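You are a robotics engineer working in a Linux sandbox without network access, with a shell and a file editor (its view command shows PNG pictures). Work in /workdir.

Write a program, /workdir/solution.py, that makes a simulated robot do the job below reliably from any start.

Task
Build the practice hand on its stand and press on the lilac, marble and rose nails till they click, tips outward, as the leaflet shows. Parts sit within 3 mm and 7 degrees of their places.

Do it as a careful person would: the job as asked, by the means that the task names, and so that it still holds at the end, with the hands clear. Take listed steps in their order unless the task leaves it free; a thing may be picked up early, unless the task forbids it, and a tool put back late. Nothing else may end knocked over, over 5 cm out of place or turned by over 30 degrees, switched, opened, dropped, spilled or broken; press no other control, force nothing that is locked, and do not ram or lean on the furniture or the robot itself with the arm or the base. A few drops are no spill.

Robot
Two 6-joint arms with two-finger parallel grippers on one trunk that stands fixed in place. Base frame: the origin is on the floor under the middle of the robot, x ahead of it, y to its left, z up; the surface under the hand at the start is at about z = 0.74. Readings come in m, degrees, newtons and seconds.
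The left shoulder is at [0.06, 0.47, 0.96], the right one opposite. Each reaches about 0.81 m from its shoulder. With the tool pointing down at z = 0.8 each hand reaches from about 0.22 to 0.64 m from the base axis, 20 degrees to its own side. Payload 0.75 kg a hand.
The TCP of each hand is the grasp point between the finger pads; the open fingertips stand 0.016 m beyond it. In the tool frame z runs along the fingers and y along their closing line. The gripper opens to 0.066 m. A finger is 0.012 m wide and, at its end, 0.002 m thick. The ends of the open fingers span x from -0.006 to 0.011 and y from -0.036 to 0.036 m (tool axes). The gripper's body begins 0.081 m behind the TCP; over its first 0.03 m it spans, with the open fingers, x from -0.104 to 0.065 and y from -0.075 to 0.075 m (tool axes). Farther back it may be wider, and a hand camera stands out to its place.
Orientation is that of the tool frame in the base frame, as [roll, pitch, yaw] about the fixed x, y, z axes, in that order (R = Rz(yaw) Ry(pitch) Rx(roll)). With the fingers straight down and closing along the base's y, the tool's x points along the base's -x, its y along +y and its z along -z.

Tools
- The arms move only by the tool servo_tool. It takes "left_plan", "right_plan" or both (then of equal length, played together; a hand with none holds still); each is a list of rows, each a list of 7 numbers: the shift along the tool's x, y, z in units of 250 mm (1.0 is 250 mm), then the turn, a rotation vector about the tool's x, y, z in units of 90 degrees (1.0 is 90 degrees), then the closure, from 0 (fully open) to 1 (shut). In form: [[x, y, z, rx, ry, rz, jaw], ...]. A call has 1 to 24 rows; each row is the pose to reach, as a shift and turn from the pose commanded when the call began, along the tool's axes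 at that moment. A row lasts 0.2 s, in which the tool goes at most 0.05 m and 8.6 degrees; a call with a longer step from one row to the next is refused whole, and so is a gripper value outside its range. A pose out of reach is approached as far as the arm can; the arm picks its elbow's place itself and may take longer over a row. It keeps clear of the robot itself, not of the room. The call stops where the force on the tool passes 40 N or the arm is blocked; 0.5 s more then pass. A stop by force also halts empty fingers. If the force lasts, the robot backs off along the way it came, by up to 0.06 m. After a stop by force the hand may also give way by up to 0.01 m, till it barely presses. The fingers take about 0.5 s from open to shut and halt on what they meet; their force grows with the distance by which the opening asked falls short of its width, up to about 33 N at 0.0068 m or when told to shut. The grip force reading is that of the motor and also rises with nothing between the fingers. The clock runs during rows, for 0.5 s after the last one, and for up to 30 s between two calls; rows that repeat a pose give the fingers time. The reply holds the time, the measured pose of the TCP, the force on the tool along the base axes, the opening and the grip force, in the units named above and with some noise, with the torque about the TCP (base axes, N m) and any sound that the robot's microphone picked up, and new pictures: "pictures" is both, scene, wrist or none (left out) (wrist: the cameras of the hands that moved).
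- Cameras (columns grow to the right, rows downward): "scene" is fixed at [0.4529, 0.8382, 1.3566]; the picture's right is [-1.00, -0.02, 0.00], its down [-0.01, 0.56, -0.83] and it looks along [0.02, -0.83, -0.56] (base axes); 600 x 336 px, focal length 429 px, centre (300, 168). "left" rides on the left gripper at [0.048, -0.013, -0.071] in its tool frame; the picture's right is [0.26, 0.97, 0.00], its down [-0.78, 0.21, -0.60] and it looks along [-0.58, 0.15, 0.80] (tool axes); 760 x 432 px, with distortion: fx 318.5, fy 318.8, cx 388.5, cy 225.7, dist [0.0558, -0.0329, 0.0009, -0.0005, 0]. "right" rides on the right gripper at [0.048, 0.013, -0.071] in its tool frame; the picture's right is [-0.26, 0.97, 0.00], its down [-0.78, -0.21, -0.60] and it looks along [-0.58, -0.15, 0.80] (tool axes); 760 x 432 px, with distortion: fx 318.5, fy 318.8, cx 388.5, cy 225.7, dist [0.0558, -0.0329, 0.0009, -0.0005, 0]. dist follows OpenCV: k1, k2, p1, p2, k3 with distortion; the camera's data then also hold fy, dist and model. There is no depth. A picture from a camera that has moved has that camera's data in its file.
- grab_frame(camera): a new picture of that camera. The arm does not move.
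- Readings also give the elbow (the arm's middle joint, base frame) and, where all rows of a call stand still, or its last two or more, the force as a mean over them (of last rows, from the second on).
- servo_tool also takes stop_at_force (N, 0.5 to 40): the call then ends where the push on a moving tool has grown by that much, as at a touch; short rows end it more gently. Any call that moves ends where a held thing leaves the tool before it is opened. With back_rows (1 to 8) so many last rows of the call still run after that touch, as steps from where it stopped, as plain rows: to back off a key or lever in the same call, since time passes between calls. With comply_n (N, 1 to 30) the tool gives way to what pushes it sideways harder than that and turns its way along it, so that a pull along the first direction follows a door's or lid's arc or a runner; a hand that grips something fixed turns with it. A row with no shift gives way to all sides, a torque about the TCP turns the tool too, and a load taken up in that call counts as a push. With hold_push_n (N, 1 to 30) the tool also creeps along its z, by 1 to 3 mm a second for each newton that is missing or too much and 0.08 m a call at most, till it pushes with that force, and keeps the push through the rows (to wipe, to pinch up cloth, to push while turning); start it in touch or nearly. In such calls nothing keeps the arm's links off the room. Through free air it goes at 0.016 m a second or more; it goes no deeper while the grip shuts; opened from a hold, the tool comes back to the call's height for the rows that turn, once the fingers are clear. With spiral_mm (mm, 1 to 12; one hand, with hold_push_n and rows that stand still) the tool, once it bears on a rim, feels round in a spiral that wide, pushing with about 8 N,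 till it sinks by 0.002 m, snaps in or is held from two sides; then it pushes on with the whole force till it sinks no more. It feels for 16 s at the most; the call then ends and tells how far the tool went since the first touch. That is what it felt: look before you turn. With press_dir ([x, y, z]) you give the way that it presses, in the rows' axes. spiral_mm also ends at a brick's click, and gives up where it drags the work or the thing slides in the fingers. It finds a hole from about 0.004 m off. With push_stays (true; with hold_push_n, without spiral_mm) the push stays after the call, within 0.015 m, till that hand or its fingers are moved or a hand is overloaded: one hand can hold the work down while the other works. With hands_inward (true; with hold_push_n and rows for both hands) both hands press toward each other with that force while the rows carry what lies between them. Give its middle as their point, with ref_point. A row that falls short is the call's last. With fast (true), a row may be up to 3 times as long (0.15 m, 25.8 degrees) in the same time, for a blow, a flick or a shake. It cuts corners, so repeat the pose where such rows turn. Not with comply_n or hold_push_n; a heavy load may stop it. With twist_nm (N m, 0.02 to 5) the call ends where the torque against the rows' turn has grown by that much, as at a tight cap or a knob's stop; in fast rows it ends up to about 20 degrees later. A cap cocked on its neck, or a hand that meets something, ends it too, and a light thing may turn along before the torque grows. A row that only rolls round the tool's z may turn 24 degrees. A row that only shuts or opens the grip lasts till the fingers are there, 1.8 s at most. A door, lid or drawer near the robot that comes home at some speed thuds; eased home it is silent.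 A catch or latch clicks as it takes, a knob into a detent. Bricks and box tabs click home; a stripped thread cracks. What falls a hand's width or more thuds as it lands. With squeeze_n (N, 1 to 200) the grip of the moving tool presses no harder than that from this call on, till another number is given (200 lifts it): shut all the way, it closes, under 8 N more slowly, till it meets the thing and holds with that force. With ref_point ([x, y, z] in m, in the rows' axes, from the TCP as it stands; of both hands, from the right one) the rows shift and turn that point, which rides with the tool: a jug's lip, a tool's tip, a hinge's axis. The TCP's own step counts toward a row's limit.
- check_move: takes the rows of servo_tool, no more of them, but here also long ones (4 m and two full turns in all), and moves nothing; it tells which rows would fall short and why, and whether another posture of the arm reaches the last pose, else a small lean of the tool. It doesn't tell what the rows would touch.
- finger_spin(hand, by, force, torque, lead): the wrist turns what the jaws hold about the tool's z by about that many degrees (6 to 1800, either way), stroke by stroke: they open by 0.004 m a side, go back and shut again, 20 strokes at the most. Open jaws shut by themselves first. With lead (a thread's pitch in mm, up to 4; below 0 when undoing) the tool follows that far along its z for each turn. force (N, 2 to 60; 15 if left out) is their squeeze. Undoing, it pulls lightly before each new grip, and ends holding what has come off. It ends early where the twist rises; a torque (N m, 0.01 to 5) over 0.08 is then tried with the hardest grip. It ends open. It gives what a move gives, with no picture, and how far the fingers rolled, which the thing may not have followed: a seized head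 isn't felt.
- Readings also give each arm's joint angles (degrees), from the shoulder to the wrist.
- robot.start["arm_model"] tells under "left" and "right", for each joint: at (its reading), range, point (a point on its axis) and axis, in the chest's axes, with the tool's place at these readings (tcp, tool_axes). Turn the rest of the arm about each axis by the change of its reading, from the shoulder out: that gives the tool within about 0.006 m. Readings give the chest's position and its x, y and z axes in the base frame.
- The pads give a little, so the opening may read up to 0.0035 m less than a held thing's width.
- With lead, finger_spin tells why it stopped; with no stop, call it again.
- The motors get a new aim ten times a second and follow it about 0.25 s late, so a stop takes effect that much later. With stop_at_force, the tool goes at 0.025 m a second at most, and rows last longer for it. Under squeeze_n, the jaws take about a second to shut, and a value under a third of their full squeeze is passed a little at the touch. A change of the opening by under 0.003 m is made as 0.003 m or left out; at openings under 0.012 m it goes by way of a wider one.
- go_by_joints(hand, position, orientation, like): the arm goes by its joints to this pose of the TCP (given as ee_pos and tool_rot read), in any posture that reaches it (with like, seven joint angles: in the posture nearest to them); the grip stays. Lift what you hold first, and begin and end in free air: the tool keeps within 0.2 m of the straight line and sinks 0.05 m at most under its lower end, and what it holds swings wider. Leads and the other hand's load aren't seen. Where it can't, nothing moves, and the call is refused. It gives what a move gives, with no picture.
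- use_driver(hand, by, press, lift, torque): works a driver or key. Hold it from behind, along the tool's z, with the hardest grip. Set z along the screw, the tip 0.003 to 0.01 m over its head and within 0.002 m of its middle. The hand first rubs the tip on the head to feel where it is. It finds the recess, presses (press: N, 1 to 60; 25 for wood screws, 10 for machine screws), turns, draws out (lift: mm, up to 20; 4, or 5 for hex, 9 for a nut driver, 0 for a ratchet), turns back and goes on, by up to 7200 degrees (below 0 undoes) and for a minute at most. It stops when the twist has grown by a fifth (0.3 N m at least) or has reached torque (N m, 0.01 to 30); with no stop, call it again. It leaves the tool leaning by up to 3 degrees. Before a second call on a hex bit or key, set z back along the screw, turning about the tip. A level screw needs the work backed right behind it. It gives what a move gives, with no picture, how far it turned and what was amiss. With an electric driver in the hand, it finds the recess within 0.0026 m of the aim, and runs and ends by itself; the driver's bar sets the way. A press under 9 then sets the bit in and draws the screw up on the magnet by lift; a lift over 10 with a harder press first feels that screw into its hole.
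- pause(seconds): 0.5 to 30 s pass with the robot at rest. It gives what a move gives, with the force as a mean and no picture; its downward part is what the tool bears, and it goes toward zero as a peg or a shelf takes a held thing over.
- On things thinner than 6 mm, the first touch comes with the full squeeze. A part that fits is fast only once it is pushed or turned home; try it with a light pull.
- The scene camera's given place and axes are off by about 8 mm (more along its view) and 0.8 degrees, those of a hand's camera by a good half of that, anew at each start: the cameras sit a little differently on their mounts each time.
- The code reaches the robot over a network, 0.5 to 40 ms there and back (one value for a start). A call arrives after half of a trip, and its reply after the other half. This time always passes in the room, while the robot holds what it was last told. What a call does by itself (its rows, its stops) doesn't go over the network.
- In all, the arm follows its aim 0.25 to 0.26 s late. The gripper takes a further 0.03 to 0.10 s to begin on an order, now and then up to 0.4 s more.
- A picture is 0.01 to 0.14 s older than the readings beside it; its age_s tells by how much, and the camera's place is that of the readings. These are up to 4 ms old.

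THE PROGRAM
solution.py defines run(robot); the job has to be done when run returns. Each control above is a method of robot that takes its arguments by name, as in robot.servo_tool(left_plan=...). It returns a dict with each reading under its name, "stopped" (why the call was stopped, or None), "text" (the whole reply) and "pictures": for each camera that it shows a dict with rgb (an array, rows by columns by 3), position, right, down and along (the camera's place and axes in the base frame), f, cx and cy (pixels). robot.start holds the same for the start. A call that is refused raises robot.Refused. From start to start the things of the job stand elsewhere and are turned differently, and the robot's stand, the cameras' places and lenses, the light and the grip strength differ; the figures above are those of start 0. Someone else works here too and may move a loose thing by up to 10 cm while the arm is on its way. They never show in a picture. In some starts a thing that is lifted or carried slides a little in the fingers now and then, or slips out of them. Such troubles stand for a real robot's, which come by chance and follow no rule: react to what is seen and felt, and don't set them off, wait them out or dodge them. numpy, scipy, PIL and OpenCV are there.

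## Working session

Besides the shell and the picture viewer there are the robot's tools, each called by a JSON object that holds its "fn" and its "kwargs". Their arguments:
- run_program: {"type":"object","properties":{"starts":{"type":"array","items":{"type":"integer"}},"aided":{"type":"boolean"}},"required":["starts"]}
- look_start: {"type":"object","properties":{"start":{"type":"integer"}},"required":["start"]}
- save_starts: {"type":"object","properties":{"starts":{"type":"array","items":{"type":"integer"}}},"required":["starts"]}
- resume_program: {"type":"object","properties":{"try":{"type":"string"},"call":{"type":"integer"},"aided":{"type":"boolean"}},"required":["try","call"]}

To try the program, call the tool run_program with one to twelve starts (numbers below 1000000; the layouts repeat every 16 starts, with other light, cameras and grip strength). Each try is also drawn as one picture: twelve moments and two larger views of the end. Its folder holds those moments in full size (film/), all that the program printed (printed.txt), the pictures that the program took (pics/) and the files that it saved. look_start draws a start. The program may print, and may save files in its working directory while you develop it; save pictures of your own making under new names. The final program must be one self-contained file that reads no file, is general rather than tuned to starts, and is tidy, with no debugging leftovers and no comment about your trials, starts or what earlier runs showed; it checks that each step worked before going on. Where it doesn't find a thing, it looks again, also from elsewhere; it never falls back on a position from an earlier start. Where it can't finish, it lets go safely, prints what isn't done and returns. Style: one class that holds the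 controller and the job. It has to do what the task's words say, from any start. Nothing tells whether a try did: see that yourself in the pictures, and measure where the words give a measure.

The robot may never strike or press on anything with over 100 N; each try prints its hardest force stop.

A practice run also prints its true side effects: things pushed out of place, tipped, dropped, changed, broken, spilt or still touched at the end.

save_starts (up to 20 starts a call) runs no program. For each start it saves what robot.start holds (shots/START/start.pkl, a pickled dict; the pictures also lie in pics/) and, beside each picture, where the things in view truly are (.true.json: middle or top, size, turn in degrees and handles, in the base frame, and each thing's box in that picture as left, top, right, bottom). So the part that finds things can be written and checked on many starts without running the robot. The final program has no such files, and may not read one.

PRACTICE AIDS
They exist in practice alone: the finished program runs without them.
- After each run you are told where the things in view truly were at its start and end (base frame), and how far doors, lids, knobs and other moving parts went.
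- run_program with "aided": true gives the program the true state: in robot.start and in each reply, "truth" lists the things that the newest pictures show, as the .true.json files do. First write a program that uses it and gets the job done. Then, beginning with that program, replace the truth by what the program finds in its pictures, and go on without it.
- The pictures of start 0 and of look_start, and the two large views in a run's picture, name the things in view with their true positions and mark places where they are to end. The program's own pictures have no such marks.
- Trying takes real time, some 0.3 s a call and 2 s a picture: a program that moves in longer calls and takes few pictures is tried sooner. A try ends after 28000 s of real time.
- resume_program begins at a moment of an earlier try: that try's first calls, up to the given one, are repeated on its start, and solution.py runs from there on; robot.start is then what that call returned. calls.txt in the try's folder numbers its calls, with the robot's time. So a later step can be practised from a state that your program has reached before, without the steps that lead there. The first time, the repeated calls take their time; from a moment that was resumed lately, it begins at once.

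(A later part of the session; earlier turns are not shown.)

```bash
cd /workdir && cat src/d_arm.py; cat dv.py; cat an79.py; cat ed.py
```

```text
    # ------------------------------------------------------------ arm model

    def make_arm(self, name, side):
        start = self.robot.start
        model = start['arm_model'][name]
        chest = np.array(start['chest position'])
        axes = np.array(model['axis'])[JOINTS]
        tool = Rotation.from_matrix(np.array(model['tool_axes']).T).as_matrix()
        camera = Rotation.from_matrix(np.array([[0.2564 * side, 0.9666, 0], [-0.7757, 0.2058 * side, -0.5967],
                                                [-0.5765, 0.1529 * side, 0.8026]]).T).as_matrix()
        return Bag(name=name, side=side, at=np.array(model['at'])[JOINTS] * DEG,
                   limits=np.array(model['range'])[JOINTS] * DEG, points=np.array(model['point'])[JOINTS] + chest,
                   axes=axes / norm(axes, axis=1)[:, None], tool=pose(model['tcp'] + chest, tool),
                   mount=pose((0.0483, -0.0126 * side, -0.0708), camera), errors=np.zeros(len(ARM_SPREAD)),
                   q=None, aim=None, jaw=0.0, push=0, load=None, tint=None)

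    def chain(self, arm, q):
        """The tool's pose as it is read at these joint angles, and its Jacobian in the base frame."""
        T, axes, points = np.eye(4), [], []
        for axis, point, angle in zip(arm.axes, arm.points, q - arm.at):
            axes.append(T[:3, :3] @ axis)
            points.append(apply(T, point))
            R = rotation(axis * angle)
            T = T @ pose(point - R @ point, R)
        T = T @ arm.tool
        axes = np.array(axes)
        return T, np.vstack([np.cross(axes, T[:3, 3] - np.array(points)).T, axes.T])

    def leverage(self, T, J):
        """How far each joint lifts the weight of the hand."""
        return J[2] + np.cross(J[3:].T, -0.12 * T[:3, 2])[:, 2]

    def error_basis(self, T, J):
        """How joint offsets, a tool offset, sag and local play move the true tool, as twists in its own frame."""
        own = np.kron(np.eye(2), T[:3, :3].T) @ J
        return np.c_[own, np.eye(6), (own * self.leverage(T, J))[:, [1, 2, 4]], np.eye(6), np.zeros((6, 6))]

    def true_chain(self, arm, q):
        T, J = self.chain(arm, q)
        return T @ from_twist(self.error_basis(T, J) @ arm.errors), J

    def tool(self, arm):
        return self.true_chain(arm, arm.q)[0]

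    def miss(self, T, goal):
        return np.r_[goal[:3, 3] - T[:3, 3], Rotation.from_matrix(goal[:3, :3] @ T[:3, :3].T).as_rotvec()]

    def joints_for(self, arm, goal, seed=None):
        """Joint angles that bring the true tool to the goal, or None."""
        wrist = apply(goal, WRIST) - arm.points[1]
        if norm(wrist) > REACH + 0.012:
            return None
        q = seed
        if q is None:
            bearing = np.arctan2(wrist[1], wrist[0])
            bend = np.arccos(min(norm(wrist) / 0.606, 0.99))
            q = np.array([-arm.side * bearing, np.pi / 2 - bend, 2 * bend, 0, np.pi / 2 - bend, 0])
            q[5] = to_twist(inv(self.chain(arm, q)[0]) @ goal)[5] * np.sign(arm.axes[5] @ arm.tool[:3, 2])
        for _ in range(25):
            T, J = self.true_chain(arm, q)
            error = self.miss(T, goal)
            if norm(error) < 2e-5:
                break
            step = solve(J.T @ J + 1e-5 * np.eye(6), J.T @ error)
            q = q + step * min(1, 0.4 / np.abs(step).max())
        else:
            return None
        if seed is None:
            q[5] = (q[5] + np.pi) % (2 * np.pi) - np.pi
        inside = np.all((q > arm.limits[:, 0] + 4 * DEG) & (q < arm.limits[:, 1] - 4 * DEG))
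        return q if inside and q[2] > 14 * DEG and q[4] > 10 * DEG else None

    def dead_band(self, arm, q):
        """Middle and half width of the range of (command - angle) within which friction holds each joint."""
        lever = -self.leverage(*self.chain(arm, q))
        middle = np.array([0, -0.03 - 2.95 * lever[1], -1.1 * lever[2], 0, 0, 0])
        half = np.array([0.13, 0.45 + 1.42 * lever[1], 0.45, 0.2, 0.25, 0.15])
        return middle * DEG, half * DEG

    # ------------------------------------------------------------ arm motion

    def take_readings(self, reply):
        self.reply = reply
        self.clicks += any(line.startswith('heard') and ('snap' in line or 'click' in line) for line in reply['text'].splitlines())
        for arm in self.arms:
            read = pose(reply[arm.name + '_ee_pos'],
                        Rotation.from_euler('xyz', reply[arm.name + '_tool_rot'], degrees=True).as_matrix())
            q = np.array(reply[arm.name + '_joint angles'])[JOINTS] * DEG
            T, J = self.chain(arm, q)
            weight = spread(0.1, 0.04) ** -2
            q += solve(J.T * weight @ J + np.eye(6) / (0.05 * DEG) ** 2, J.T * weight @ self.miss(T, read))
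            if arm.q is not None:
                self.forget_play(arm, np.exp(-norm(q - arm.q) / (40 * DEG)))
            arm.q = q
            arm.width = reply[arm.name + '_gripper_width'] / MM
            if arm.aim is None:
                arm.aim = arm.q + self.dead_band(arm, arm.q)[0]

    def send(self, arm, aims, **options):
        """Commands joint angles, one row each."""
        back = inv(self.chain(arm, arm.aim)[0])
        scale = np.repeat([0.25, np.pi / 2], 3)
        rows = [[*map(float, to_twist(back @ self.chain(arm, q)[0]) / scale), float(arm.jaw)] for q in aims]
        try:
            reply = self.robot.servo_tool(**{arm.name + '_plan': rows}, **options)
        except self.robot.Refused as refusal:
            raise Setback(f'a move was refused: {refusal}') from refusal
        self.take_readings(reply)
        arm.aim = arm.q if reply['stopped'] or 'out of reach' in reply['text'] else aims[-1]
        if arm.load and arm.jaw == 1 and (arm.width < 2 or 'left the tool' in (reply['stopped'] or '')):
            thing, arm.load = arm.load, None
            self.lose(thing)
            raise Setback(f'the {thing.kind.name} slipped out')
        if reply['stopped']:
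            raise Setback(f'the {arm.name} hand was stopped')
        return reply

    def drive(self, arm, path):
        """Runs through joint angles, adding to each command what friction takes from it; notes if it then bears on something."""
        self.relax(arm)
        before, way = arm.q, np.zeros(6)
        offset = arm.aim - arm.q - self.dead_band(arm, arm.q)[0]
        moved = np.abs(np.array(path) - arm.q).max(0) > 0.01 * DEG
        aims = []
        for q in path:
            way = np.where(np.abs(q - before) > 0.01 * DEG, np.sign(q - before), way)
            middle, half = self.dead_band(arm, q)
            if not aims:
                aims.append(arm.q + self.dead_band(arm, arm.q)[0] + offset + 0.8 * way * half)
            aims.append(q + middle + offset + way * half)
            before = q
        aims += [aims[-1]] * 2 + [before + middle + offset]
        aims = self.short_steps(arm, aims)
        while len(aims) > 24:
            self.send(arm, aims[:20])
            aims = aims[20:]
        push = self.send(arm, aims)[arm.name + '_ft_force'][2]
        if push > TOUCH:
            arm.push = push
        else:
            arm.aim = np.where(moved, arm.q + self.dead_band(arm, arm.q)[0], arm.aim)

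    def short_steps(self, arm, aims):
        """Splits rows that would go farther than a row may."""
        rows, last = [], arm.aim
        for q in aims:
            step = self.miss(self.chain(arm, last)[0], self.chain(arm, q)[0])
            n = int(max(norm(step[:3]) / 0.046, norm(step[3:]) / (8 * DEG))) + 1
            rows += [last + (q - last) * k / n for k in range(1, n + 1)]
            last = q
        return rows

    def straight(self, arm, q0, q1, step):
        """Joint angles along a straight line of the tool, in steps of so many millimetres."""
        T0, T1 = self.true_chain(arm, q0)[0], self.true_chain(arm, q1)[0]
        n = int(max(norm(T1[:3, 3] - T0[:3, 3]) / (step * MM), np.abs(q1 - q0).max() / (7 * DEG))) + 1
        path = []
        for share in np.arange(1, n) / n:
            q = q0 + (q1 - q0) * share
            T = self.true_chain(arm, q)[0]
            T[:3, 3] = T0[:3, 3] + (T1[:3, 3] - T0[:3, 3]) * share
            exact = self.joints_for(arm, T, q)
            path.append(q if exact is None else exact)
        return path + [q1]

    def move(self, arm, goal, step=6):
        """Moves the true tool straight to a pose."""
        q = self.joints_for(arm, goal, arm.q)
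        if q is None:
            raise Setback('out of reach')
        self.drive(arm, self.straight(arm, arm.q, q, step))

    def settle(self, arm, goal, point=(0, 0, 0), within=(0.5, 0.5, 1.0), frame=np.eye(3), tries=12):
        """Brings a point that rides with the tool to its place, to so many millimetres along the frame's axes.

        It goes no lower than where it touches something, and tells how far that is above the place (mm).
        """
        weight = 1 / spread(within, 1.5)
        turn = np.kron(np.eye(2), frame.T)
        raised = 0
        for _ in range(tries):
            if arm.push:
                self.relax(arm)
                raised = max(raised, (apply(self.tool(arm), point) - apply(goal, point))[2] / MM + 0.3)
            T, J = self.true_chain(arm, arm.q)
            error = self.miss(T, goal)
            error[:3] = apply(above(goal, raised), point) - apply(T, point)
            error = weight * (turn @ error)
            if np.abs(error).max() < 1:
                break
            J[:3] += np.cross(J[3:].T, T[:3, :3] @ point).T
            J = weight[:, None] * (turn @ J)
            options = []
            for count in range(1, 7):
                for chosen in map(list, combinations(range(6), count)):
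                    step = np.zeros(6)
                    step[chosen] = np.linalg.lstsq(J[:, chosen], error, rcond=None)[0]
                    options.append((norm(error - J @ step) ** 2 + norm(J[:, chosen] * JITTER[chosen]) ** 2, step))
            left, step = min(options, key=lambda option: option[0])
            if left > 0.9 * error @ error and np.abs(error).max() < 1.6:
                break
            self.drive(arm, [arm.q + step])
        if norm(apply(above(goal, raised), point) - apply(self.tool(arm), point)) > 6 * MM:
            raise Setback(f'the {arm.name} hand does not get to its place')
        return raised

    def press(self, arm, goal, point, force):
        """Bears down by so many newtons more with a point that rides with the tool, keeping it over its place."""
        T, J = self.true_chain(arm, arm.q)
        level = self.joints_for(arm, above(goal, (apply(T, point) - apply(goal, point))[2] / MM), arm.q)
        step = np.zeros(6) if level is None else 0.5 * (level - arm.q)
        kick = 0.5 * self.dead_band(arm, arm.q)[1] * np.sign(step) * (np.abs(step) > 0.05 * DEG)
        step += J.T @ np.r_[0, 0, -1, np.cross(T[:3, :3] @ point, (0, 0, -1))] * force / STIFFNESS
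        reply = self.send(arm, [arm.aim + step * k / 3 + kick for k in (1, 2, 3, 3, 3)] + [arm.aim + step])
        arm.push = max(reply[arm.name + '_ft_force'][2], 1)

    def bear_down(self, arm, goal, force, till=lambda: False):
        """Lowers the fingertips over their place till they bear on something with this force, or till told."""
        point = lowest_corner(goal)
        for _ in range(6 + force // 3):
            if arm.push > force - 1.5 or till():
                break
            if (apply(goal, point) - apply(self.tool(arm), point))[2] > 8 * MM:
                raise Setback(f'the {arm.name} hand finds nothing to press on')
            self.press(arm, goal, point, np.clip(0.7 * (force - arm.push), 2, 3 if arm.push < 4 else 6))

    def relax(self, arm):
        """Takes a push off without moving."""
        if arm.push:
            arm.push, step = 0, arm.q + self.dead_band(arm, arm.q)[0] - arm.aim
            self.send(arm, self.short_steps(arm, [arm.aim + step * k / 4 for k in (1, 2, 3, 4)]))

    def set_jaws(self, arm, width):
        """Opens the jaws to so many millimetres; 0 grips."""
        jaw = float(np.clip(1 - width / 66, 0, 1))
        if jaw != arm.jaw:
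            arm.jaw = jaw
            self.send(arm, [arm.aim], squeeze_n=200)
            if width == 0:
                self.send(arm, [arm.aim] * 2)

    def slacken(self, arm, force):
        """Squeezes with no more than this force till the jaws are set anew."""
        self.send(arm, [arm.aim] * 4, squeeze_n=force)

    def release(self, arm, width):
        """Opens from a slack grip, as the pads would flick a light part away from a hard one."""
        arm.load = None
        with suppress(Setback):
            self.slacken(arm, 2)
        self.set_jaws(arm, width)
"""Dev helpers on top of job.py"""
import os;os.environ.setdefault('OPENBLAS_NUM_THREADS','1')
import sys,pickle,time,glob,json,re
sys.path.insert(0,'/workdir')
from job import *
import job
np.set_printoptions(precision=1,suppress=True,linewidth=170)
MD=np.array([1000]*3+[57.3]*3)
NAMES={'stand':'hand stand','cradle bar':'purple cradle bar','palm':'practice palm','long finger':'long practice finger','medium finger':'medium practice finger','short finger':'short practice finger','thumb':'practice thumb'}
def truth_of(s):
    T={}
    for f in glob.glob(f'/workdir/shots/{s%16}/pics/*.true.json'):
        for t in json.load(open(f))['things']: T[t['name']+str(t['centre'])]=t
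    return list(T.values())
def compare(b,truth):
    o=[]
    for t in b.things:
        if t.T is None: o.append(t.kind.name+' LOST');continue
        T=b.where(t);c=apply(T,t.kind.body.centre);c_=[x for x in truth if x['name']==NAMES.get(t.kind.name,t.kind.name)]
        if not c_: continue
        x=min(c_,key=lambda x:norm(c-x['centre']));d=(c-x['centre'])*1e3;per=180 if t.kind.group=='board' else 360
        o.append('%s %.0f,%.0f,%.0f|%.0f|t%.0f/%d'%(t.kind.name[:6],*d,(heading(T)-x['yaw']+per/2)%per-per/2,np.degrees(np.arccos(T[2,2])),x['tilt']))
    return '  '.join(o)
def overlay(b,view,sc=1,crop=None,gap=2.5,tag=''):
    cam=b.trace_camera(view.arm)[0];scene=b.scene(cam,b.known())
    im=np.clip(view.rgb,0,255).astype(np.uint8);x0,y0,x1,y1=crop or (0,0,760,432)
    im=cv2.warpAffine(im,np.array([[1/sc,0,x0+.5/sc-.5],[0,1/sc,y0+.5/sc-.5]]),(int((x1-x0)*sc),int((y1-y0)*sc)),flags=cv2.INTER_CUBIC|cv2.WARP_INVERSE_MAP)
    jaws=b.jaws_in(cam,JAWS,[view.arm])
    for k,(body,T) in enumerate(scene[4:]+jaws):
        n=len(scene)-4;r=outline(view,body,T,scene if k<n else jaws,gap/min(sc,1.5)*1.3)
        col=(0,255,255) if k>=n else (0,255,0) if getattr(b.known()[k],'seen',None) is not False else (255,0,0)
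        for q in np.round((r.pixels-[x0,y0]+.5)*sc-.5).astype(int):
            if 0<=q[0]<im.shape[1] and 0<=q[1]<im.shape[0]: im[q[1]:q[1]+1+(sc>2),q[0]:q[0]+1+(sc>2)]=col
    im=np.ascontiguousarray(im[::-1,::-1]);cv2.putText(im,tag,(3,12),0,.45,(255,255,0),1,cv2.LINE_AA);return im
def grid(ims,n,fn='/workdir/v/a.png'):
    ims=list(ims)
    while len(ims)%n: ims.append(np.zeros_like(ims[0]))
    cv2.imwrite(fn,np.vstack([np.hstack(ims[i:i+n]) for i in range(0,len(ims),n)])[...,::-1])
def hits(b): return ' '.join('%s:%.2f/%.1f'%(t.kind.name[:4],t.hit,t.shown) for t in b.known() if getattr(t,'seen',None) is not None)
class Tap:
    """Counts calls, keeps pictures."""
    def __init__(s,robot,n=0): s.r=robot;s.start=robot.start;s.Refused=robot.Refused;s.n=n;s.say=print
    def __getattr__(s,name):
        f=getattr(s.r,name)
        def g(**k):
            s.n+=1;r=f(**k);extra=[l for l in r['text'].split('\n') if not re.match(r'(t:|(left|right)_[a-z_ ]+:|(left|right) joints allow|chest|truth|picture|stops so far: \d+, the hardest at \d+ N$|taken)',l)]
            if extra: getattr(s,'say')('   >>',' | '.join(extra)[:200])
            return r
        return g
import io,traceback
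SHARED=list({id(k):k for k in KINDS}.values())+list(FITS.values())
class Pk(pickle.Pickler):
    def persistent_id(s,o): return next((i for i,k in enumerate(SHARED) if k is o),None) if isinstance(o,Bag) else None
class Un(pickle.Unpickler):
    def persistent_load(s,i): return SHARED[i] if i<len(SHARED) else None
def dump(b):
    f=io.BytesIO();Pk(f).dump({k:v for k,v in b.__dict__.items() if k not in('robot','reply') and not callable(v)});return f.getvalue()
def undump(s,robot=None):
    b=HandBuilder.__new__(HandBuilder);b.__dict__.update(Un(io.BytesIO(s)).load());b.robot=robot;b.__dict__.setdefault('shunned',Counter())
    for name,kind,on,seat in STEPS: b.steps[name].seat=seat
    return b
def save(b,name,quiet=False):
    pickle.dump((b.robot.n,dump(b)),open(name+'.ck','wb'))
    if not quiet: print('checkpoint',name,b.robot.n)
def load(robot,path):
    n,s=pickle.load(open(glob.glob('/workdir/runs/'+path.replace('/','*/')+'.ck')[0],'rb'));b=undump(s,Tap(robot,n));b.reply=robot.start;return watch(b)
def watch(b):
    """Saves the state before each picture, for replay, and logs the main moves."""
    snap=b.snap
    def snap2(arm):
        v=snap(arm);v.n=b.robot.n;p=dict(b.reply['pictures'][arm.name]);p['rgb']=cv2.imencode('.png',p['rgb'])[1];pickle.dump((dump(b),arm.name,p,b.reply.get('truth')),open('s%04d.pkl'%v.n,'wb'));return v
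    b.snap=snap2;log=open('log.txt','w');t0=time.time()
    def say(*a): print('%4d %4.0fs'%(b.robot.n,time.time()-t0),*a,file=log,flush=True)
    b.say=b.robot.say=say
    send=b.send;calls=open('forces.pkl','wb')
    def send2(arm,aims,**k):
        a0,q0=arm.aim,arm.q
        try: return send(arm,aims,**k)
        finally:
            r=b.reply;pickle.dump(dict(n=b.robot.n,arm=arm.name,a0=a0,q0=q0,aims=aims,q=arm.q,f=r[arm.name+'_ft_force'],t=r[arm.name+'_torque'],w=arm.width,tool=b.tool(arm),stopped=r['stopped'],who=[f.name for f in traceback.extract_stack() if f.filename.endswith('job.py')]),calls);calls.flush()
    b.send=send2
    def wrap(name,before=None,after=None):
        f=getattr(b,name)
        def g(*a,**k):
            if before: before(*a,**k)
            try: r=f(*a,**k)
            except Setback as e:
                if not hasattr(e,'told'): e.told=1;say('  !! in',name,e)
                raise
            if after: after(r,*a,**k)
            return r
        setattr(b,name,g)
    def mis():
        st=getattr(b,'now',None);t=st and next((a.load for a in b.arms if a.load),st.thing)
        return ' | off %s'%b.misfit(b.steps[st.name],t) if t and t.T is not None and b.stand.T is not None and st.on and t.kind is st.kind and norm(b.misfit(st,t)[:3])<60 else ''
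    def start(st):
        if not st.failures: save(b,st.name.replace(' ','_'),True)
        b.now=st;say('== '+st.name,'failures',st.failures)
    wrap('install',start,lambda r,st:say('== DONE',st.name,b.misfit(st,st.thing)))
    wrap('look',after=lambda r,arm:say('  look',arm.name[0],hits(b),mis()))
    wrap('grasp',lambda t,p:say('grasp',t.kind.name,p.arm.name,'cost %.0f'%getattr(p,'cost',0),'lean %.0f'%np.degrees(np.arccos(-(b.where(t)@p.hold)[2,2])),'at',b.where(t)[:3,3]*1e3,'relay' if getattr(p,'put',None) is not None else ''),lambda r,t,p:say('  width',p.arm.width,tw(p.hold@t.T)))
    wrap('put_down',lambda a,T:say('put_down',(T@TIP)[:3,3]*1e3))
    wrap('align',after=lambda r,*a:say('  aligned',mis()))
    wrap('press',after=lambda r,arm,g,p,f:say('  press',arm.name[0],(apply(b.tool(arm),p)-apply(g,p))*1e3,np.array(b.reply[arm.name+'_ft_force'])))
    for n in('recover','review','hold_palm','let_go','set_aside','present','press_on','pass_over'): wrap(n,lambda *a,n=n,**k:say(n))
    wrap('slide_in',lambda st,a:st.failures or save(b,st.name.replace(' ','_')+'_held',True));wrap('lay_on',lambda st,a:st.failures or save(b,st.name.replace(' ','_')+'_held',True))
    wrap('check',lambda:say('== check'),lambda r:[say('   ',st.name,st.done and b.misfit(st,st.thing)) for st in b.work()]);wrap('fetch');wrap('best_stand_shift',after=lambda r:say('shift',r*1e3))
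    wrap('survey',after=lambda r:(save(b,'survey',True),say('edge %.3f'%b.table_edge,compare(b,truth_of(int(os.getcwd().split('start')[1]))))))
    return b
import os
def replay(path):
    s,h,p,tr=pickle.load(open(path,'rb'));b=undump(s);arm=getattr(b,h)
    if p['rgb'].ndim<3: p['rgb']=cv2.imdecode(p['rgb'],1)
    v=develop(p,arm.tint);v.arm=arm;v.truth=tr;return b,v
def tw(T): return to_twist(T)*MD
def sd(b,A): return np.sqrt(np.diag(A@b.doubt@A.T))*MD
def get(b,kind,k=0): return [t for t in b.things if t.kind is kind][k]
def forces(run):
    f=open(glob.glob('/workdir/runs/'+run+'*')[0]+'/forces.pkl','rb');o=[]
    while True:
        try: o.append(Bag(**pickle.load(f)))
        except Exception: return o
def from_picture(robot,run,n):
    """State at a picture of an earlier run."""
    s,h,p,tr=pickle.load(open(glob.glob('/workdir/runs/%s*'%run)[0]+'/s%04d.pkl'%n,'rb'));b=undump(s,Tap(robot,n));b.reply=robot.start;return watch(b)
def told(b,*names):
    tr=b.reply.get('truth') or []
    return ' '.join('%s %s y%.0f t%.0f;'%(t['name'][:6],np.array(t['centre'])*1e3,t['yaw'],t['tilt']) for t in tr if any(n in t['name'] for n in names))
_undump=undump
def undump(s,robot=None):
    b=_undump(s,robot)
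    if 'fixtures' not in b.__dict__: b.fixtures=[(x,np.eye(4)) for x in b.boards]
    return b
from dv import *
# upright against on its back, for nails lying low
ims=[]
for a in sys.argv[1:]:
  run,rng=a.split(':');lo,hi=map(int,rng.split('-'))
  for f in sorted(glob.glob('runs/%s*/s0*.pkl'%run)):
    n=int(f[-8:-4])
    if not lo<=n<=hi: continue
    b,v=replay(f)
    if v.arm.load: continue
    b.observe(v);cam=b.trace_camera(v.arm)[0]
    for t in b.known():
        if t.kind.group!='nail' or b.middle(t)[2]>.756 or not t.seen or t.shown<.9: continue
        x=min([x for x in v.truth if x['name']==t.kind.name],key=lambda x:norm(b.middle(t)-x['centre']))
        d=b.middle(t)-cam[:3,3]
        if norm(d)>.2: continue
        T=b.where(t);up=T[:3,1]*(1,1,0);U=pose(b.middle(t))@spin('z',np.degrees(np.arctan2(-up[0],up[1])));o=[]
        for k,R in enumerate((np.eye(4),spin('x',6)@spin('y',180),spin('x',-6)@spin('y',180))):
            o.append(b.try_pose(v,t,t.kind,U@R@pose(-t.kind.body.centre),spread((3,3,2),(1,1,4))))
        side=abs(np.degrees(np.arctan2(*np.abs(U[:3,:3].T@d)[:2])))
        print(run[-2:],n,t.kind.name[:4],'true %3d'%x['tilt'],'d %3.0f elev %2.0f side %2.0f'%(norm(d)*1e3,np.degrees(np.arcsin(-d[2]/norm(d))),side),' '.join('%.2f'%r.score for r in o),' diff %5.2f'%(o[0].score-max(o[1].score,o[2].score)))
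        c=project(v,apply(inv(cam),b.middle(t)));h=int(17*318/norm(d)/1e3*1.15);X,Y=np.clip(c,[h,h],[760-h,432-h]).astype(int)
        im=np.ascontiguousarray(cv2.resize(np.clip(v.rgb,0,255).astype(np.uint8)[Y-h:Y+h,X-h:X+h],(160,160),interpolation=cv2.INTER_CUBIC)[::-1,::-1]);cv2.putText(im,'%d t%d'%(n,x['tilt']),(3,12),0,.45,(255,255,0),1,cv2.LINE_AA);ims.append(im)
grid(ims[:36],9)
import os;os.chdir('/workdir')
def sub(f,a,b):
    s=open('src/'+f).read();assert s.count(a)==1,(f,a,s.count(a));open('src/'+f,'w').write(s.replace(a,b))
def between(f,a,z,b):
    s=open('src/'+f).read();assert s.count(a)==1,(f,a,s.count(a));i=s.index(a);j=s.index(z,i+1) if z else len(s);open('src/'+f,'w').write(s[:i]+b+s[j:])
```

```bash
cd /workdir && cat src/b2_pictures.py; sed -n '/def nail_shape/,/^def /p' src/b1_shapes.py
```

```text
# ---------------------------------------------------------------- pictures

SHAPE_ERROR = 0.15 * MM


def project(view, points):
    """Pixels of points given in the camera frame; points out of sight fall far outside."""
    z = np.maximum(points[..., 2], 1e-4)
    x, y = points[..., 0] / z, points[..., 1] / z
    near = x * x + y * y < 2.5
    r = np.minimum(x * x + y * y, 2.5)
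    k1, k2, p1, p2 = view.dist[:4]
    gain = 1 + k1 * r + k2 * r * r
    u = x * gain + near * (2 * p1 * x * y + p2 * (r + 2 * x * x))
    v = y * gain + near * (2 * p2 * x * y + p1 * (r + 2 * y * y))
    return np.stack([u, v], -1) * view.focal + view.centre


def sample(image, pixels):
    pixels = np.clip(pixels, -99, 9999).astype(np.float32)
    return cv2.remap(image, pixels[..., 0], pixels[..., 1], cv2.INTER_LINEAR, borderMode=cv2.BORDER_REPLICATE)


def in_frame(view, pixels, margin=3):
    return np.all((pixels > margin) & (pixels < np.array(view.rgb.shape[1::-1]) - 1 - margin), axis=-1)


def colours(rgb):
    """Logarithmic brightness, red against green and blue against green."""
    log = np.log(cv2.GaussianBlur(rgb.astype(np.float32), (0, 0), 1.0) + 8)
    return log.mean(2), log[..., 0] - log[..., 1], log[..., 2] - log[..., 1]


def camera_tint(rgb):
    """The camera's colour cast, judged by the wooden table top."""
    light, u, v = colours(rgb)
    wood = (u - v > 0.25) & (u + v < 0.05) & (light > 4.3) & (rgb.max(2) < 245)
    if wood.mean() < 0.03:
        return 0.0, 0.0
    return np.clip([np.median(u[wood]) - 0.19, np.median(v[wood]) + 0.235], -0.08, 0.08).tolist()


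def develop(picture, tint):
    """A picture with its lens data and, for each tone, a map of where it shows."""
    light, u, v = colours(picture['rgb'])
    u, v = u - tint[0], v - tint[1]
    rgb = cv2.GaussianBlur(picture['rgb'].astype(np.float32), (0, 0), 0.7)
    warm = expit((0.07 - v + u) / 0.025)
    glare = np.clip((rgb[..., 0] - 246) / 6, 0, 1)
    skin = expit((u + 1.05 * v - 0.02) / 0.02) * expit((u - 0.14) / 0.02) * expit(-v / 0.03) * expit((light - 3.7) / 0.12)
    maps = {
        # where red is overexposed, skin looks like wood
        SKIN: np.maximum(skin, 0.45 * glare * expit((-0.1 - v) / 0.02)),
        WHITE: expit((v + 0.10) / 0.025) * expit((0.15 - u) / 0.025) * warm * expit((light - 4.45) / 0.12),
        BOARD: expit((v - u - 0.07) / 0.03) * expit((0.03 - u) / 0.02),
        PURPLE: expit((u + v - 0.26) / 0.06) * expit((v - 0.5 * u - 0.02) / 0.04) * expit((u - 0.06) / 0.03),
        ROSE: expit((u + v - 0.42) / 0.06) * expit((0.5 * u - v) / 0.04),
        PALE: np.clip((0.35 - np.hypot(1.4 * u, v)) / 0.2, 0, 1) * warm * expit((light - 4.0) / 0.15),
        WOOD: np.maximum(np.abs(u - 0.19) < 0.07, glare) * (np.abs(v + 0.235) < 0.11) * (light > 4.3),
    }
    # in tinted shade, a tone still stands out from its surroundings in some grade, where it is plausible at all
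    grades = {SKIN: (u, skin), WHITE: (np.clip(v, -0.3, 0.02) * warm, expit((v + 0.17) / 0.02) * expit((light - 4.6) / 0.1))}
    return Bag(rgb=rgb, maps=maps, grades=grades, glare=glare,
               focal=np.array([picture['f'], picture.get('fy', picture['f'])]),
               centre=np.array([picture['cx'], picture['cy']]), dist=np.asarray(picture.get('dist', np.zeros(5))))


def outline(view, body, T, scene, gap=3.0):
    """Visible outline points of a body at T in the camera frame, and how a twist of it moves them in the picture."""
    eye = inv(T)[:3, 3]
    facing = np.einsum('efk,ek->ef', body.normals, eye - body.edges[:, 0]) > 0
    rim = (facing[:, 0] != facing[:, 1]) & (body.tones[body.owner] != HIDDEN)
    ends, owner = body.edges[rim], body.owner[rim]
    seen = apply(T, ends)
    length = norm(np.diff(seen[..., :2] / np.maximum(seen[..., 2:], 0.03), axis=1)[:, 0], axis=1) * view.focal[0]
    total = np.r_[0, np.cumsum(np.minimum(length, 1500))]
    at = np.arange(gap / 2, total[-1], gap)
    e = np.searchsorted(total, at, side='right') - 1
    along = ends[e, 1] - ends[e, 0]
    points = ends[e, 0] + along * ((at - total[e]) / np.diff(total)[e])[:, None]
    out = np.cross(along, points - eye)
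    out *= (np.sign(np.sum(out * (points - body.middles[owner[e]]), 1)) / norm(out, axis=1))[:, None]
    rays, tone = apply(T, points + 0.25 * MM * out), body.tones[owner[e]]
    pixels = project(view, apply(T, points))
    keep = np.isinf(first_met([(body, T)], rays)[0])
    whole = max(keep.sum(), 1)
    depth, behind = first_met(scene, rays)
    blends = (behind == tone) | (behind == HIDDEN) | (tone == PALE) & np.isin(behind, (WHITE, GREY))
    keep = in_frame(view, pixels) & (rays[:, 2] > 0.02) & ~blends & ((depth - 1) * norm(rays, axis=1) > -1.5 * MM)
    points, along, rays, pixels, tone = (a[keep] for a in (points, along, rays, pixels, tone))
    moves = np.stack([project(view, apply(T, points + 1e-6 * axis)) - pixels for axis in np.eye(3)], 2) / 1e-6
    tangent = np.einsum('nik,nk->ni', moves, along)
    normal = tangent[:, ::-1] * [1, -1] / np.maximum(norm(tangent, axis=1), 1e-9)[:, None]
    normal *= np.sign(np.sum(normal * (project(view, rays) - pixels), 1))[:, None]
    moves = np.concatenate([moves, np.cross(points[:, None], moves)], 2)
    return Bag(points=points, pixels=pixels, normal=normal, tone=tone, shown=len(points) / whole,
               moves=moves, J=np.einsum('nik,ni->nk', moves, normal))


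def shape_noise(rim):
    """How a model's errors and a picture's blur shift neighbouring outline points alike (square pixels)."""
    scale = norm(rim.J[:, :3], axis=1) * SHAPE_ERROR
    return np.outer(scale, scale) * np.exp(-0.5 * cdist(rim.points, rim.points, 'sqeuclidean') / 0.012 ** 2) + 0.25 ** 2


def find_edges(view, rim, reach):
    """For each outline point the edges met along its normal: offsets in pixels and how well each fits its tone."""
    steps = np.arange(-reach - 4, reach + 5)
    line = rim.pixels[:, None] + steps[None, :, None] * rim.normal[:, None]
    side = rim.normal[:, None, ::-1] * [1.3, -1.3]
    rgb = (sample(view.rgb, line - side) + sample(view.rgb, line) + sample(view.rgb, line + side)) / 3
    n = len(steps)

    def window(a, start):
        return sum(a[:, 4 + k:n - 4 + k] for k in range(start, start + 3)) / 3

    def sides(image, rows):
        values = sample(image, line[rows])
        return (window(values, -4) + window(values, -3)) / 2, (window(values, 1) + window(values, 2)) / 2

    fit, unclear = np.zeros((2, len(line), n - 8))
    light = np.log(rgb.mean(2) + 8)
    darker = window(light, 1) - window(light, -3)
    for tone in np.unique(rim.tone):
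        rows = rim.tone == tone
        if tone in view.maps:
            (inside, outside), glare = sides(view.maps[tone], rows), sides(view.glare, rows)
            fit[rows] = np.clip(1.4 * (inside - outside), 0, 1) ** 2
            if tone != WHITE:
                unclear[rows] = np.maximum(inside, glare[0]) * np.maximum(glare[0], glare[1] * outside / 0.45).clip(0, 1)
            if tone in view.grades:
                grade, plausible = (sides(image, rows) for image in view.grades[tone])
                fit[rows] = np.maximum(fit[rows], plausible[0] * np.clip((grade[0] - grade[1]) / 0.16, 0, 1) ** 2)
        elif tone == DARK:
            fit[rows] = np.clip(darker[rows] / 0.5, 0, 1) ** 2 * expit((window(light[rows], 1) - 4.25) / 0.06)
        else:
            fit[rows] = np.clip(darker[rows] / 0.15, 0, 1) ** 2
    change = rgb[:, 2:] - rgb[:, :-2]
    hue = np.outer(rim.tone == SKIN, (4, -8, 4)) + np.outer(rim.tone == PALE, (3, 0, -3))
    slope = np.hypot(norm(change, axis=2), np.einsum('nsk,nk->ns', change, hue))
    before, peak, after = slope[:, 2:-4], slope[:, 3:-3], slope[:, 4:-2]
    offset = steps[4:-4] + np.clip(0.5 * (before - after) / np.minimum(before - 2 * peak + after, -1e-6), -0.5, 0.5)
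    strongest = cv2.dilate(peak, np.ones((1, 7), np.uint8))
    fit = np.maximum(fit, 0.6 * unclear * np.clip((peak - 4) / 10, 0, 1))
    fit *= (peak >= before) & (peak > after) & in_frame(view, line[:, 4:-4], 2)
    return offset, fit * (peak / np.maximum(strongest, 1e-6)) ** 2 * peak / (peak + 8)


def nearest_edge(offset, fit, expected, width):
    """The offset of the edge near where it is expected, and a weight from 0 to 1 for there being one."""
    weight = fit * np.exp(-0.5 * ((offset - expected[:, None]) / width) ** 2)
    total = weight.sum(1)
    return (weight * offset).sum(1) / np.maximum(total, 1e-9), total / (total + 0.12)


def search(view, bodies, covers, doubt):
    """Samples twists of the bodies widely for those at which their outlines best enclose their tones."""
    rims = [outline(view, body, T, bodies + covers, 6) for body, T in bodies]
    variances, axes = np.linalg.eigh(doubt)
    root = axes * np.sqrt(np.maximum(variances, 0))
    moves = np.vstack([rim.moves @ root[6 * k:6 * k + 6] for k, rim in enumerate(rims)])
    main = np.linalg.eigh(np.einsum('nik,nil->kl', moves, moves))[1][:, -6:]
    pixels, normal, tones = (np.concatenate([getattr(rim, name) for rim in rims]) for name in ('pixels', 'normal', 'tone'))
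    maps = {tone: cv2.GaussianBlur(view.maps[tone], (0, 0), 2) for tone in set(tones) & set(view.maps)}
    if not maps:
        return np.zeros((len(bodies), 6))
    dice = np.random.default_rng(0)
    draws = dice.normal(0, 1.5, (4000, 6))
    for _ in range(5):
        at = pixels + np.einsum('nik,dk->dni', moves @ main, draws, optimize=True)
        contrast = sum((sample(member, (at - 4 * normal)[:, tones == tone]) - sample(member, (at + 4 * normal)[:, tones == tone])).sum(1)
                       for tone, member in maps.items())
        best = draws[np.argsort(0.003 * np.sum(draws ** 2, 1) - contrast / len(tones))[:30]]
        draws = np.vstack([best, dice.choice(best, 800) + dice.multivariate_normal(np.zeros(6), 0.25 * np.cov(best.T), 800)])
    return (root @ main @ best[0]).reshape(-1, 6)


def align(view, bodies, covers, doubt, widely=False):
    """Fits (body, pose) pairs, whose twists have the joint covariance doubt, to the edges in a picture."""
    count = len(bodies)
    twists, reach = (search(view, bodies, covers, doubt), np.full(count, 10)) if widely else (np.zeros((count, 6)), None)
    for _ in range(6):
        placed = [(body, T @ from_twist(twist)) for (body, T), twist in zip(bodies, twists)]
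        rims = [outline(view, body, T, placed + covers) for body, T in placed]
        if reach is None:
            blocks = [doubt[6 * k:6 * k + 6, 6 * k:6 * k + 6] for k in range(count)]
            reach = np.array([np.sqrt(np.max(np.sum(rim.J @ block * rim.J, 1), initial=0)) for rim, block in zip(rims, blocks)])
            reach = np.clip(2 * reach + 2, 5, 40)
        edges = [find_edges(view, rim, int(far)) if len(rim.J) else None for rim, far in zip(rims, reach)]
        start, noises = twists.copy(), [shape_noise(rim) for rim in rims]
        for share in (0.5, 0.35, 0.25, 0.18):
            H, pull, hits = np.zeros((6 * count, 6 * count)), np.zeros((count, 6)), np.zeros(count)
            for k, rim in enumerate(rims):
                if edges[k]:
                    width = max(reach[k] * share, 0.9)
                    offset, weight = nearest_edge(*edges[k], rim.J @ (twists[k] - start[k]), width)
                    weighted = solve(noises[k] + np.diag((1.5 * width) ** 2 / (weight + 1e-6)), rim.J).T
                    H[6 * k:6 * k + 6, 6 * k:6 * k + 6] = weighted @ rim.J
                    pull[k], hits[k] = weighted @ (offset + rim.J @ start[k]), weight.mean()
            twists = (doubt @ solve(np.eye(6 * count) + H @ doubt, pull.ravel())).reshape(-1, 6)
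        if reach.max() <= 4:
            break
        reach = np.maximum(reach * 0.5, 4)
    score = np.average(hits, weights=[len(rim.J) ** 0.5 + 1e-6 for rim in rims])
    return Bag(twists=twists, H=H, pull=pull.ravel(), hits=hits, rims=rims, score=score)


def stencil(body, tone, yaw, grid, cells):
    """A body seen from above on a grid: +1 where it has the tone, and as much below 0 in a band around that."""
    mask = np.zeros((2 * cells + 1,) * 2, np.uint8)
    for corners in (c for c, own in zip(body.corners, body.tones) if own == tone):
        hull = cv2.convexHull((apply(spin('z', yaw), corners - body.centre)[:, :2] / grid + cells).astype(np.float32))
        cv2.fillConvexPoly(mask, np.round(hull * 8).astype(np.int32), 1, shift=3)
    mask = cv2.erode(mask, np.ones((2, 2), np.uint8)) if mask.sum() > 60 else mask
    band = cv2.dilate(mask, np.ones((9, 9), np.uint8)) - cv2.dilate(mask, np.ones((3, 3), np.uint8))
    return (mask / mask.sum() - band / band.sum()).astype(np.float32)


def candidates(view, camera, scene, kind, most, leaflet):
    """Poses on the table at which a picture looks like a thing of this kind, leaving out what the scene explains."""
    body, grid = kind.body, kind.grid * MM
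    height = TABLE + kind.lies[0] * MM
    xs, ys = np.arange(0.2, 0.78, grid), np.arange(-0.52, 0.52, grid)
    rays = apply(inv(camera), np.stack(np.broadcast_arrays(xs[None], ys[:, None], height + body.centre[2]), -1))
    pixels = project(view, rays)
    free = in_frame(view, pixels) & (norm(rays, axis=2) < 0.5)
    if leaflet is not None:
        free &= (xs[None] < leaflet[0] + 0.03) | (np.abs(ys[:, None] - leaflet[1]) > 0.26)
    depth, met = first_met(scene, rays[free])
    free[free] = depth > 0.995
    layers = [(tone, share, ((sample(view.maps[tone], pixels) - 0.5) * free).astype(np.float32)) for tone, share in kind.tones]
    rows, columns = np.nonzero(cv2.blur(layers[0][2], (5, 5)) > 0.25)
    if not len(rows):
        return []
    cells = int(body.radius / grid) + 5
    y0, x0 = max(rows.min() - cells, 0), max(columns.min() - cells, 0)
    window = np.s_[y0:rows.max() + cells, x0:columns.max() + cells]
    yaws = np.arange(0, 360, kind.yaw_step)
    scores = np.array([sum(share * cv2.filter2D(layer[window], -1, stencil(body, tone, yaw, grid, cells),
                                                borderType=cv2.BORDER_CONSTANT) for tone, share, layer in layers) for yaw in yaws])
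    best, found = scores.max(0), []
    while len(found) < most and best.max() > kind.likeness:
        row, column = np.unravel_index(best.argmax(), best.shape)
        T = pose((xs[x0 + column], ys[y0 + row], height)) @ spin('z', yaws[scores[:, row, column].argmax()])
        found.append(T @ pose(-body.centre * (1, 1, 0)))
        cv2.circle(best, (int(column), int(row)), int(0.7 * body.radius / grid), 0, -1)
    return found


def floor_votes(view, camera, scene, floor):
    """Where on a grid a picture shows the table top ending towards the robot, and where a board (+) or none (-)."""
    rays = apply(inv(camera), floor)
    pixels = project(view, rays)
    free = in_frame(view, pixels)
    free[free] = np.isinf(first_met(scene, rays[free])[0])
    log = np.log(sample(view.rgb, pixels) + 8)
    ends = np.roll(sample(view.maps[WOOD], pixels), -1, 0) * (norm(log - np.roll(log, 2, 0), axis=2) > 0.2)
    return np.array([ends * cv2.erode(free.astype(np.uint8), np.ones((7, 5), np.uint8)), free * (sample(view.maps[BOARD], pixels) - 0.3)])
def nail_shape(tone):
    """A nail with its tip at -y."""
    sections = (13.45, 3.9, 3.8), (12, 6.4, 4.5), (10, 7.25, 4.9), (1, 7.3, 5.3), (-6, 6.2, 4.5), (-10, 4.4, 3.6), (-13.45, 1.05, 1.8)
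    arch = (1, 0), (0.98, 0.3), (0.85, 0.68), (0.45, 0.97)
    return shape(([(side * across * width, y, up * top) for y, width, top in sections for across, up in arch for side in (1, -1)], tone))


def jaw_shape(side, tone, margin):
```

```bash
cd /workdir && python3 an79.py 058:54-114 058:186-204 2>&1 | tail -40; cat lg.py; cat an71.py
```

```text
58 55 rose true 174 d 109 elev 69 side 78 0.85 0.87 0.87  diff -0.02
58 58 rose true 174 d 108 elev 37 side 80 0.72 0.74 0.75  diff -0.03
58 62 rose true 174 d 110 elev 38 side  9 0.66 0.69 0.76  diff -0.10
58 66 rose true 174 d 113 elev 27 side 84 0.63 0.72 0.76  diff -0.13
58 70 rose true 174 d 111 elev 26 side  6 0.52 0.47 0.72  diff -0.20
58 73 rose true 174 d 153 elev 65 side 11 0.83 0.82 0.79  diff  0.02
58 75 rose true 174 d 118 elev 71 side 12 0.83 0.83 0.84  diff -0.01
58 99 rose true   0 d 184 elev 85 side 62 0.85 0.82 0.83  diff  0.02
58 102 rose true   0 d 107 elev 68 side 77 0.86 0.85 0.85  diff  0.01
58 104 rose true   0 d 108 elev 38 side 82 0.86 0.80 0.84  diff  0.02
58 106 rose true   0 d 114 elev 39 side  7 0.72 0.61 0.57  diff  0.11
58 110 rose true   0 d 111 elev 25 side 84 0.84 0.76 0.75  diff  0.08
58 113 rose true   0 d 152 elev 72 side 18 0.73 0.69 0.61  diff  0.04
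58 186 lila true 174 d 182 elev 84 side 72 0.87 0.88 0.88  diff -0.01
58 188 lila true 174 d 111 elev 66 side 80 0.75 0.71 0.73  diff  0.02
58 188 rose true   0 d 131 elev 51 side 12 0.81 0.69 0.66  diff  0.12
58 197 rose true   0 d 130 elev 24 side 38 0.73 0.67 0.49  diff  0.06
58 199 lila true 174 d 109 elev 27 side  2 0.55 0.52 0.69  diff -0.14
58 201 lila true 174 d 151 elev 64 side 23 0.85 0.86 0.82  diff -0.00
58 203 marb true   0 d 145 elev 46 side  0 0.79 0.67 0.68  diff  0.11
58 203 lila true 174 d 110 elev 69 side 23 0.85 0.84 0.82  diff  0.00
import sys,glob,re
# lg.py RUN [start] [from] [to] : brief log;  'all' shows looks in full
a=[x for x in sys.argv[1:] if x not in('all','mid')];full='all' in sys.argv;mid='mid' in sys.argv
for d in sorted(glob.glob('/workdir/runs/%s*'%a[0])):
    print('#####',d.split('/')[-1]);lo,hi=(int(a[1]),int(a[2])) if len(a)>2 else (0,99999)
    last=None
    for l in open(d+'/log.txt'):
        l=l.rstrip()
        try: n=int(l[:4])
        except: continue
        if not lo<=n<=hi: continue
        if 'out of reach, appr' in l:
            if last is not None and n-last<45: last=n;continue
            last=n;l=l[:11]+'>> '+l.split('>>')[1].split()[0]+' '+l.split('(row')[1][:80]
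        if full: print(l[:260])
        elif mid:
            if '  press ' not in l: print(re.sub(r'look (.) .*?( \| off|$)',r'look \1\2',l)[:150])
        elif re.search(r'!!|>>|shift|set_aside|SLIDE|NUDGE|pass_over',l) and 'heard: snap' not in l: print(l[:130])
    if len(a)<3:
        L=open(d+'/log.txt').read().splitlines();print(L[-1][:60]);print(open(d+'/printed.txt').read().splitlines()[-1][:150])
from dv import *
# every release of a nail: truth just before, truth after
def rel(tr,b,st,nail):
    F=b.where(st.on.thing);fc=apply(F,st.on.kind.body.centre)
    f=min([t for t in tr if 'finger' in t['name'] and 'board' not in t['name'] or 'thumb' in t['name']],key=lambda t:norm(fc-t['centre']))
    c=[t for t in tr if t['name']==nail.kind.name]
    if not c: return None
    n=min(c,key=lambda t:norm(b.seat_of(st)[:3,3]-t['centre']))
    R=spin('z',f['yaw'])[:3,:3];d=R.T@(np.array(n['centre'])-f['centre'])+st.on.kind.body.centre-nail.kind.body.centre-st.seat[:3,3]
    return np.r_[d*1e3,(n['yaw']-f['yaw']+180)%360-180,n['tilt']]
f=lambda a:' '.join('%4.1f'%x for x in a[:3])+' %3.0f %2.0f'%tuple(a[3:5]) if a is not None else '-'
for d in sorted(glob.glob('runs/'+sys.argv[1]+'*')):
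    L=open(d+'/log.txt').read().splitlines();step=None
    for i,l in enumerate(L):
        m=re.search(r'== (\w+ \w+) failures',l)
        if m: step=m.group(1)
        if l.endswith('let_go') and step and 'nail' in step:
            prev=next(x for x in L[i::-1] if ' look ' in x);nxt=next((x for x in L[i:] if ' look ' in x),None)
            b,v=replay(d+'/s%04d.pkl'%int(prev[:4]));st=b.steps[step];nail=v.arm.load
            if nail is None or 'off [' not in prev: continue
            t0=rel(v.truth,b,st,nail);G=inv(b.where(nail))@b.tool(v.arm)@TIP
            b2,v2=replay(d+'/s%04d.pkl'%int(nxt[:4]));t1=rel(v2.truth,b2,b2.steps[step],nail)
            e0=np.array(prev.split('off [')[1][:-1].split(),float)
            e1=np.array(nxt.split('off [')[1][:-1].split(),float) if 'off [' in nxt else np.zeros(6)
            print(d[-2:],l[:4],step[:6].ljust(6),v.arm.name[0],'tip %4.1f %4.1f'%tuple(G[1:3,3]*1e3),'w%.1f'%v.arm.width,'|est',f(e0[[0,1,2,5,3]]),'|true',f(t0),'|after',f(t1),'|est',f(e1[[0,1,2,5,3]]))
```

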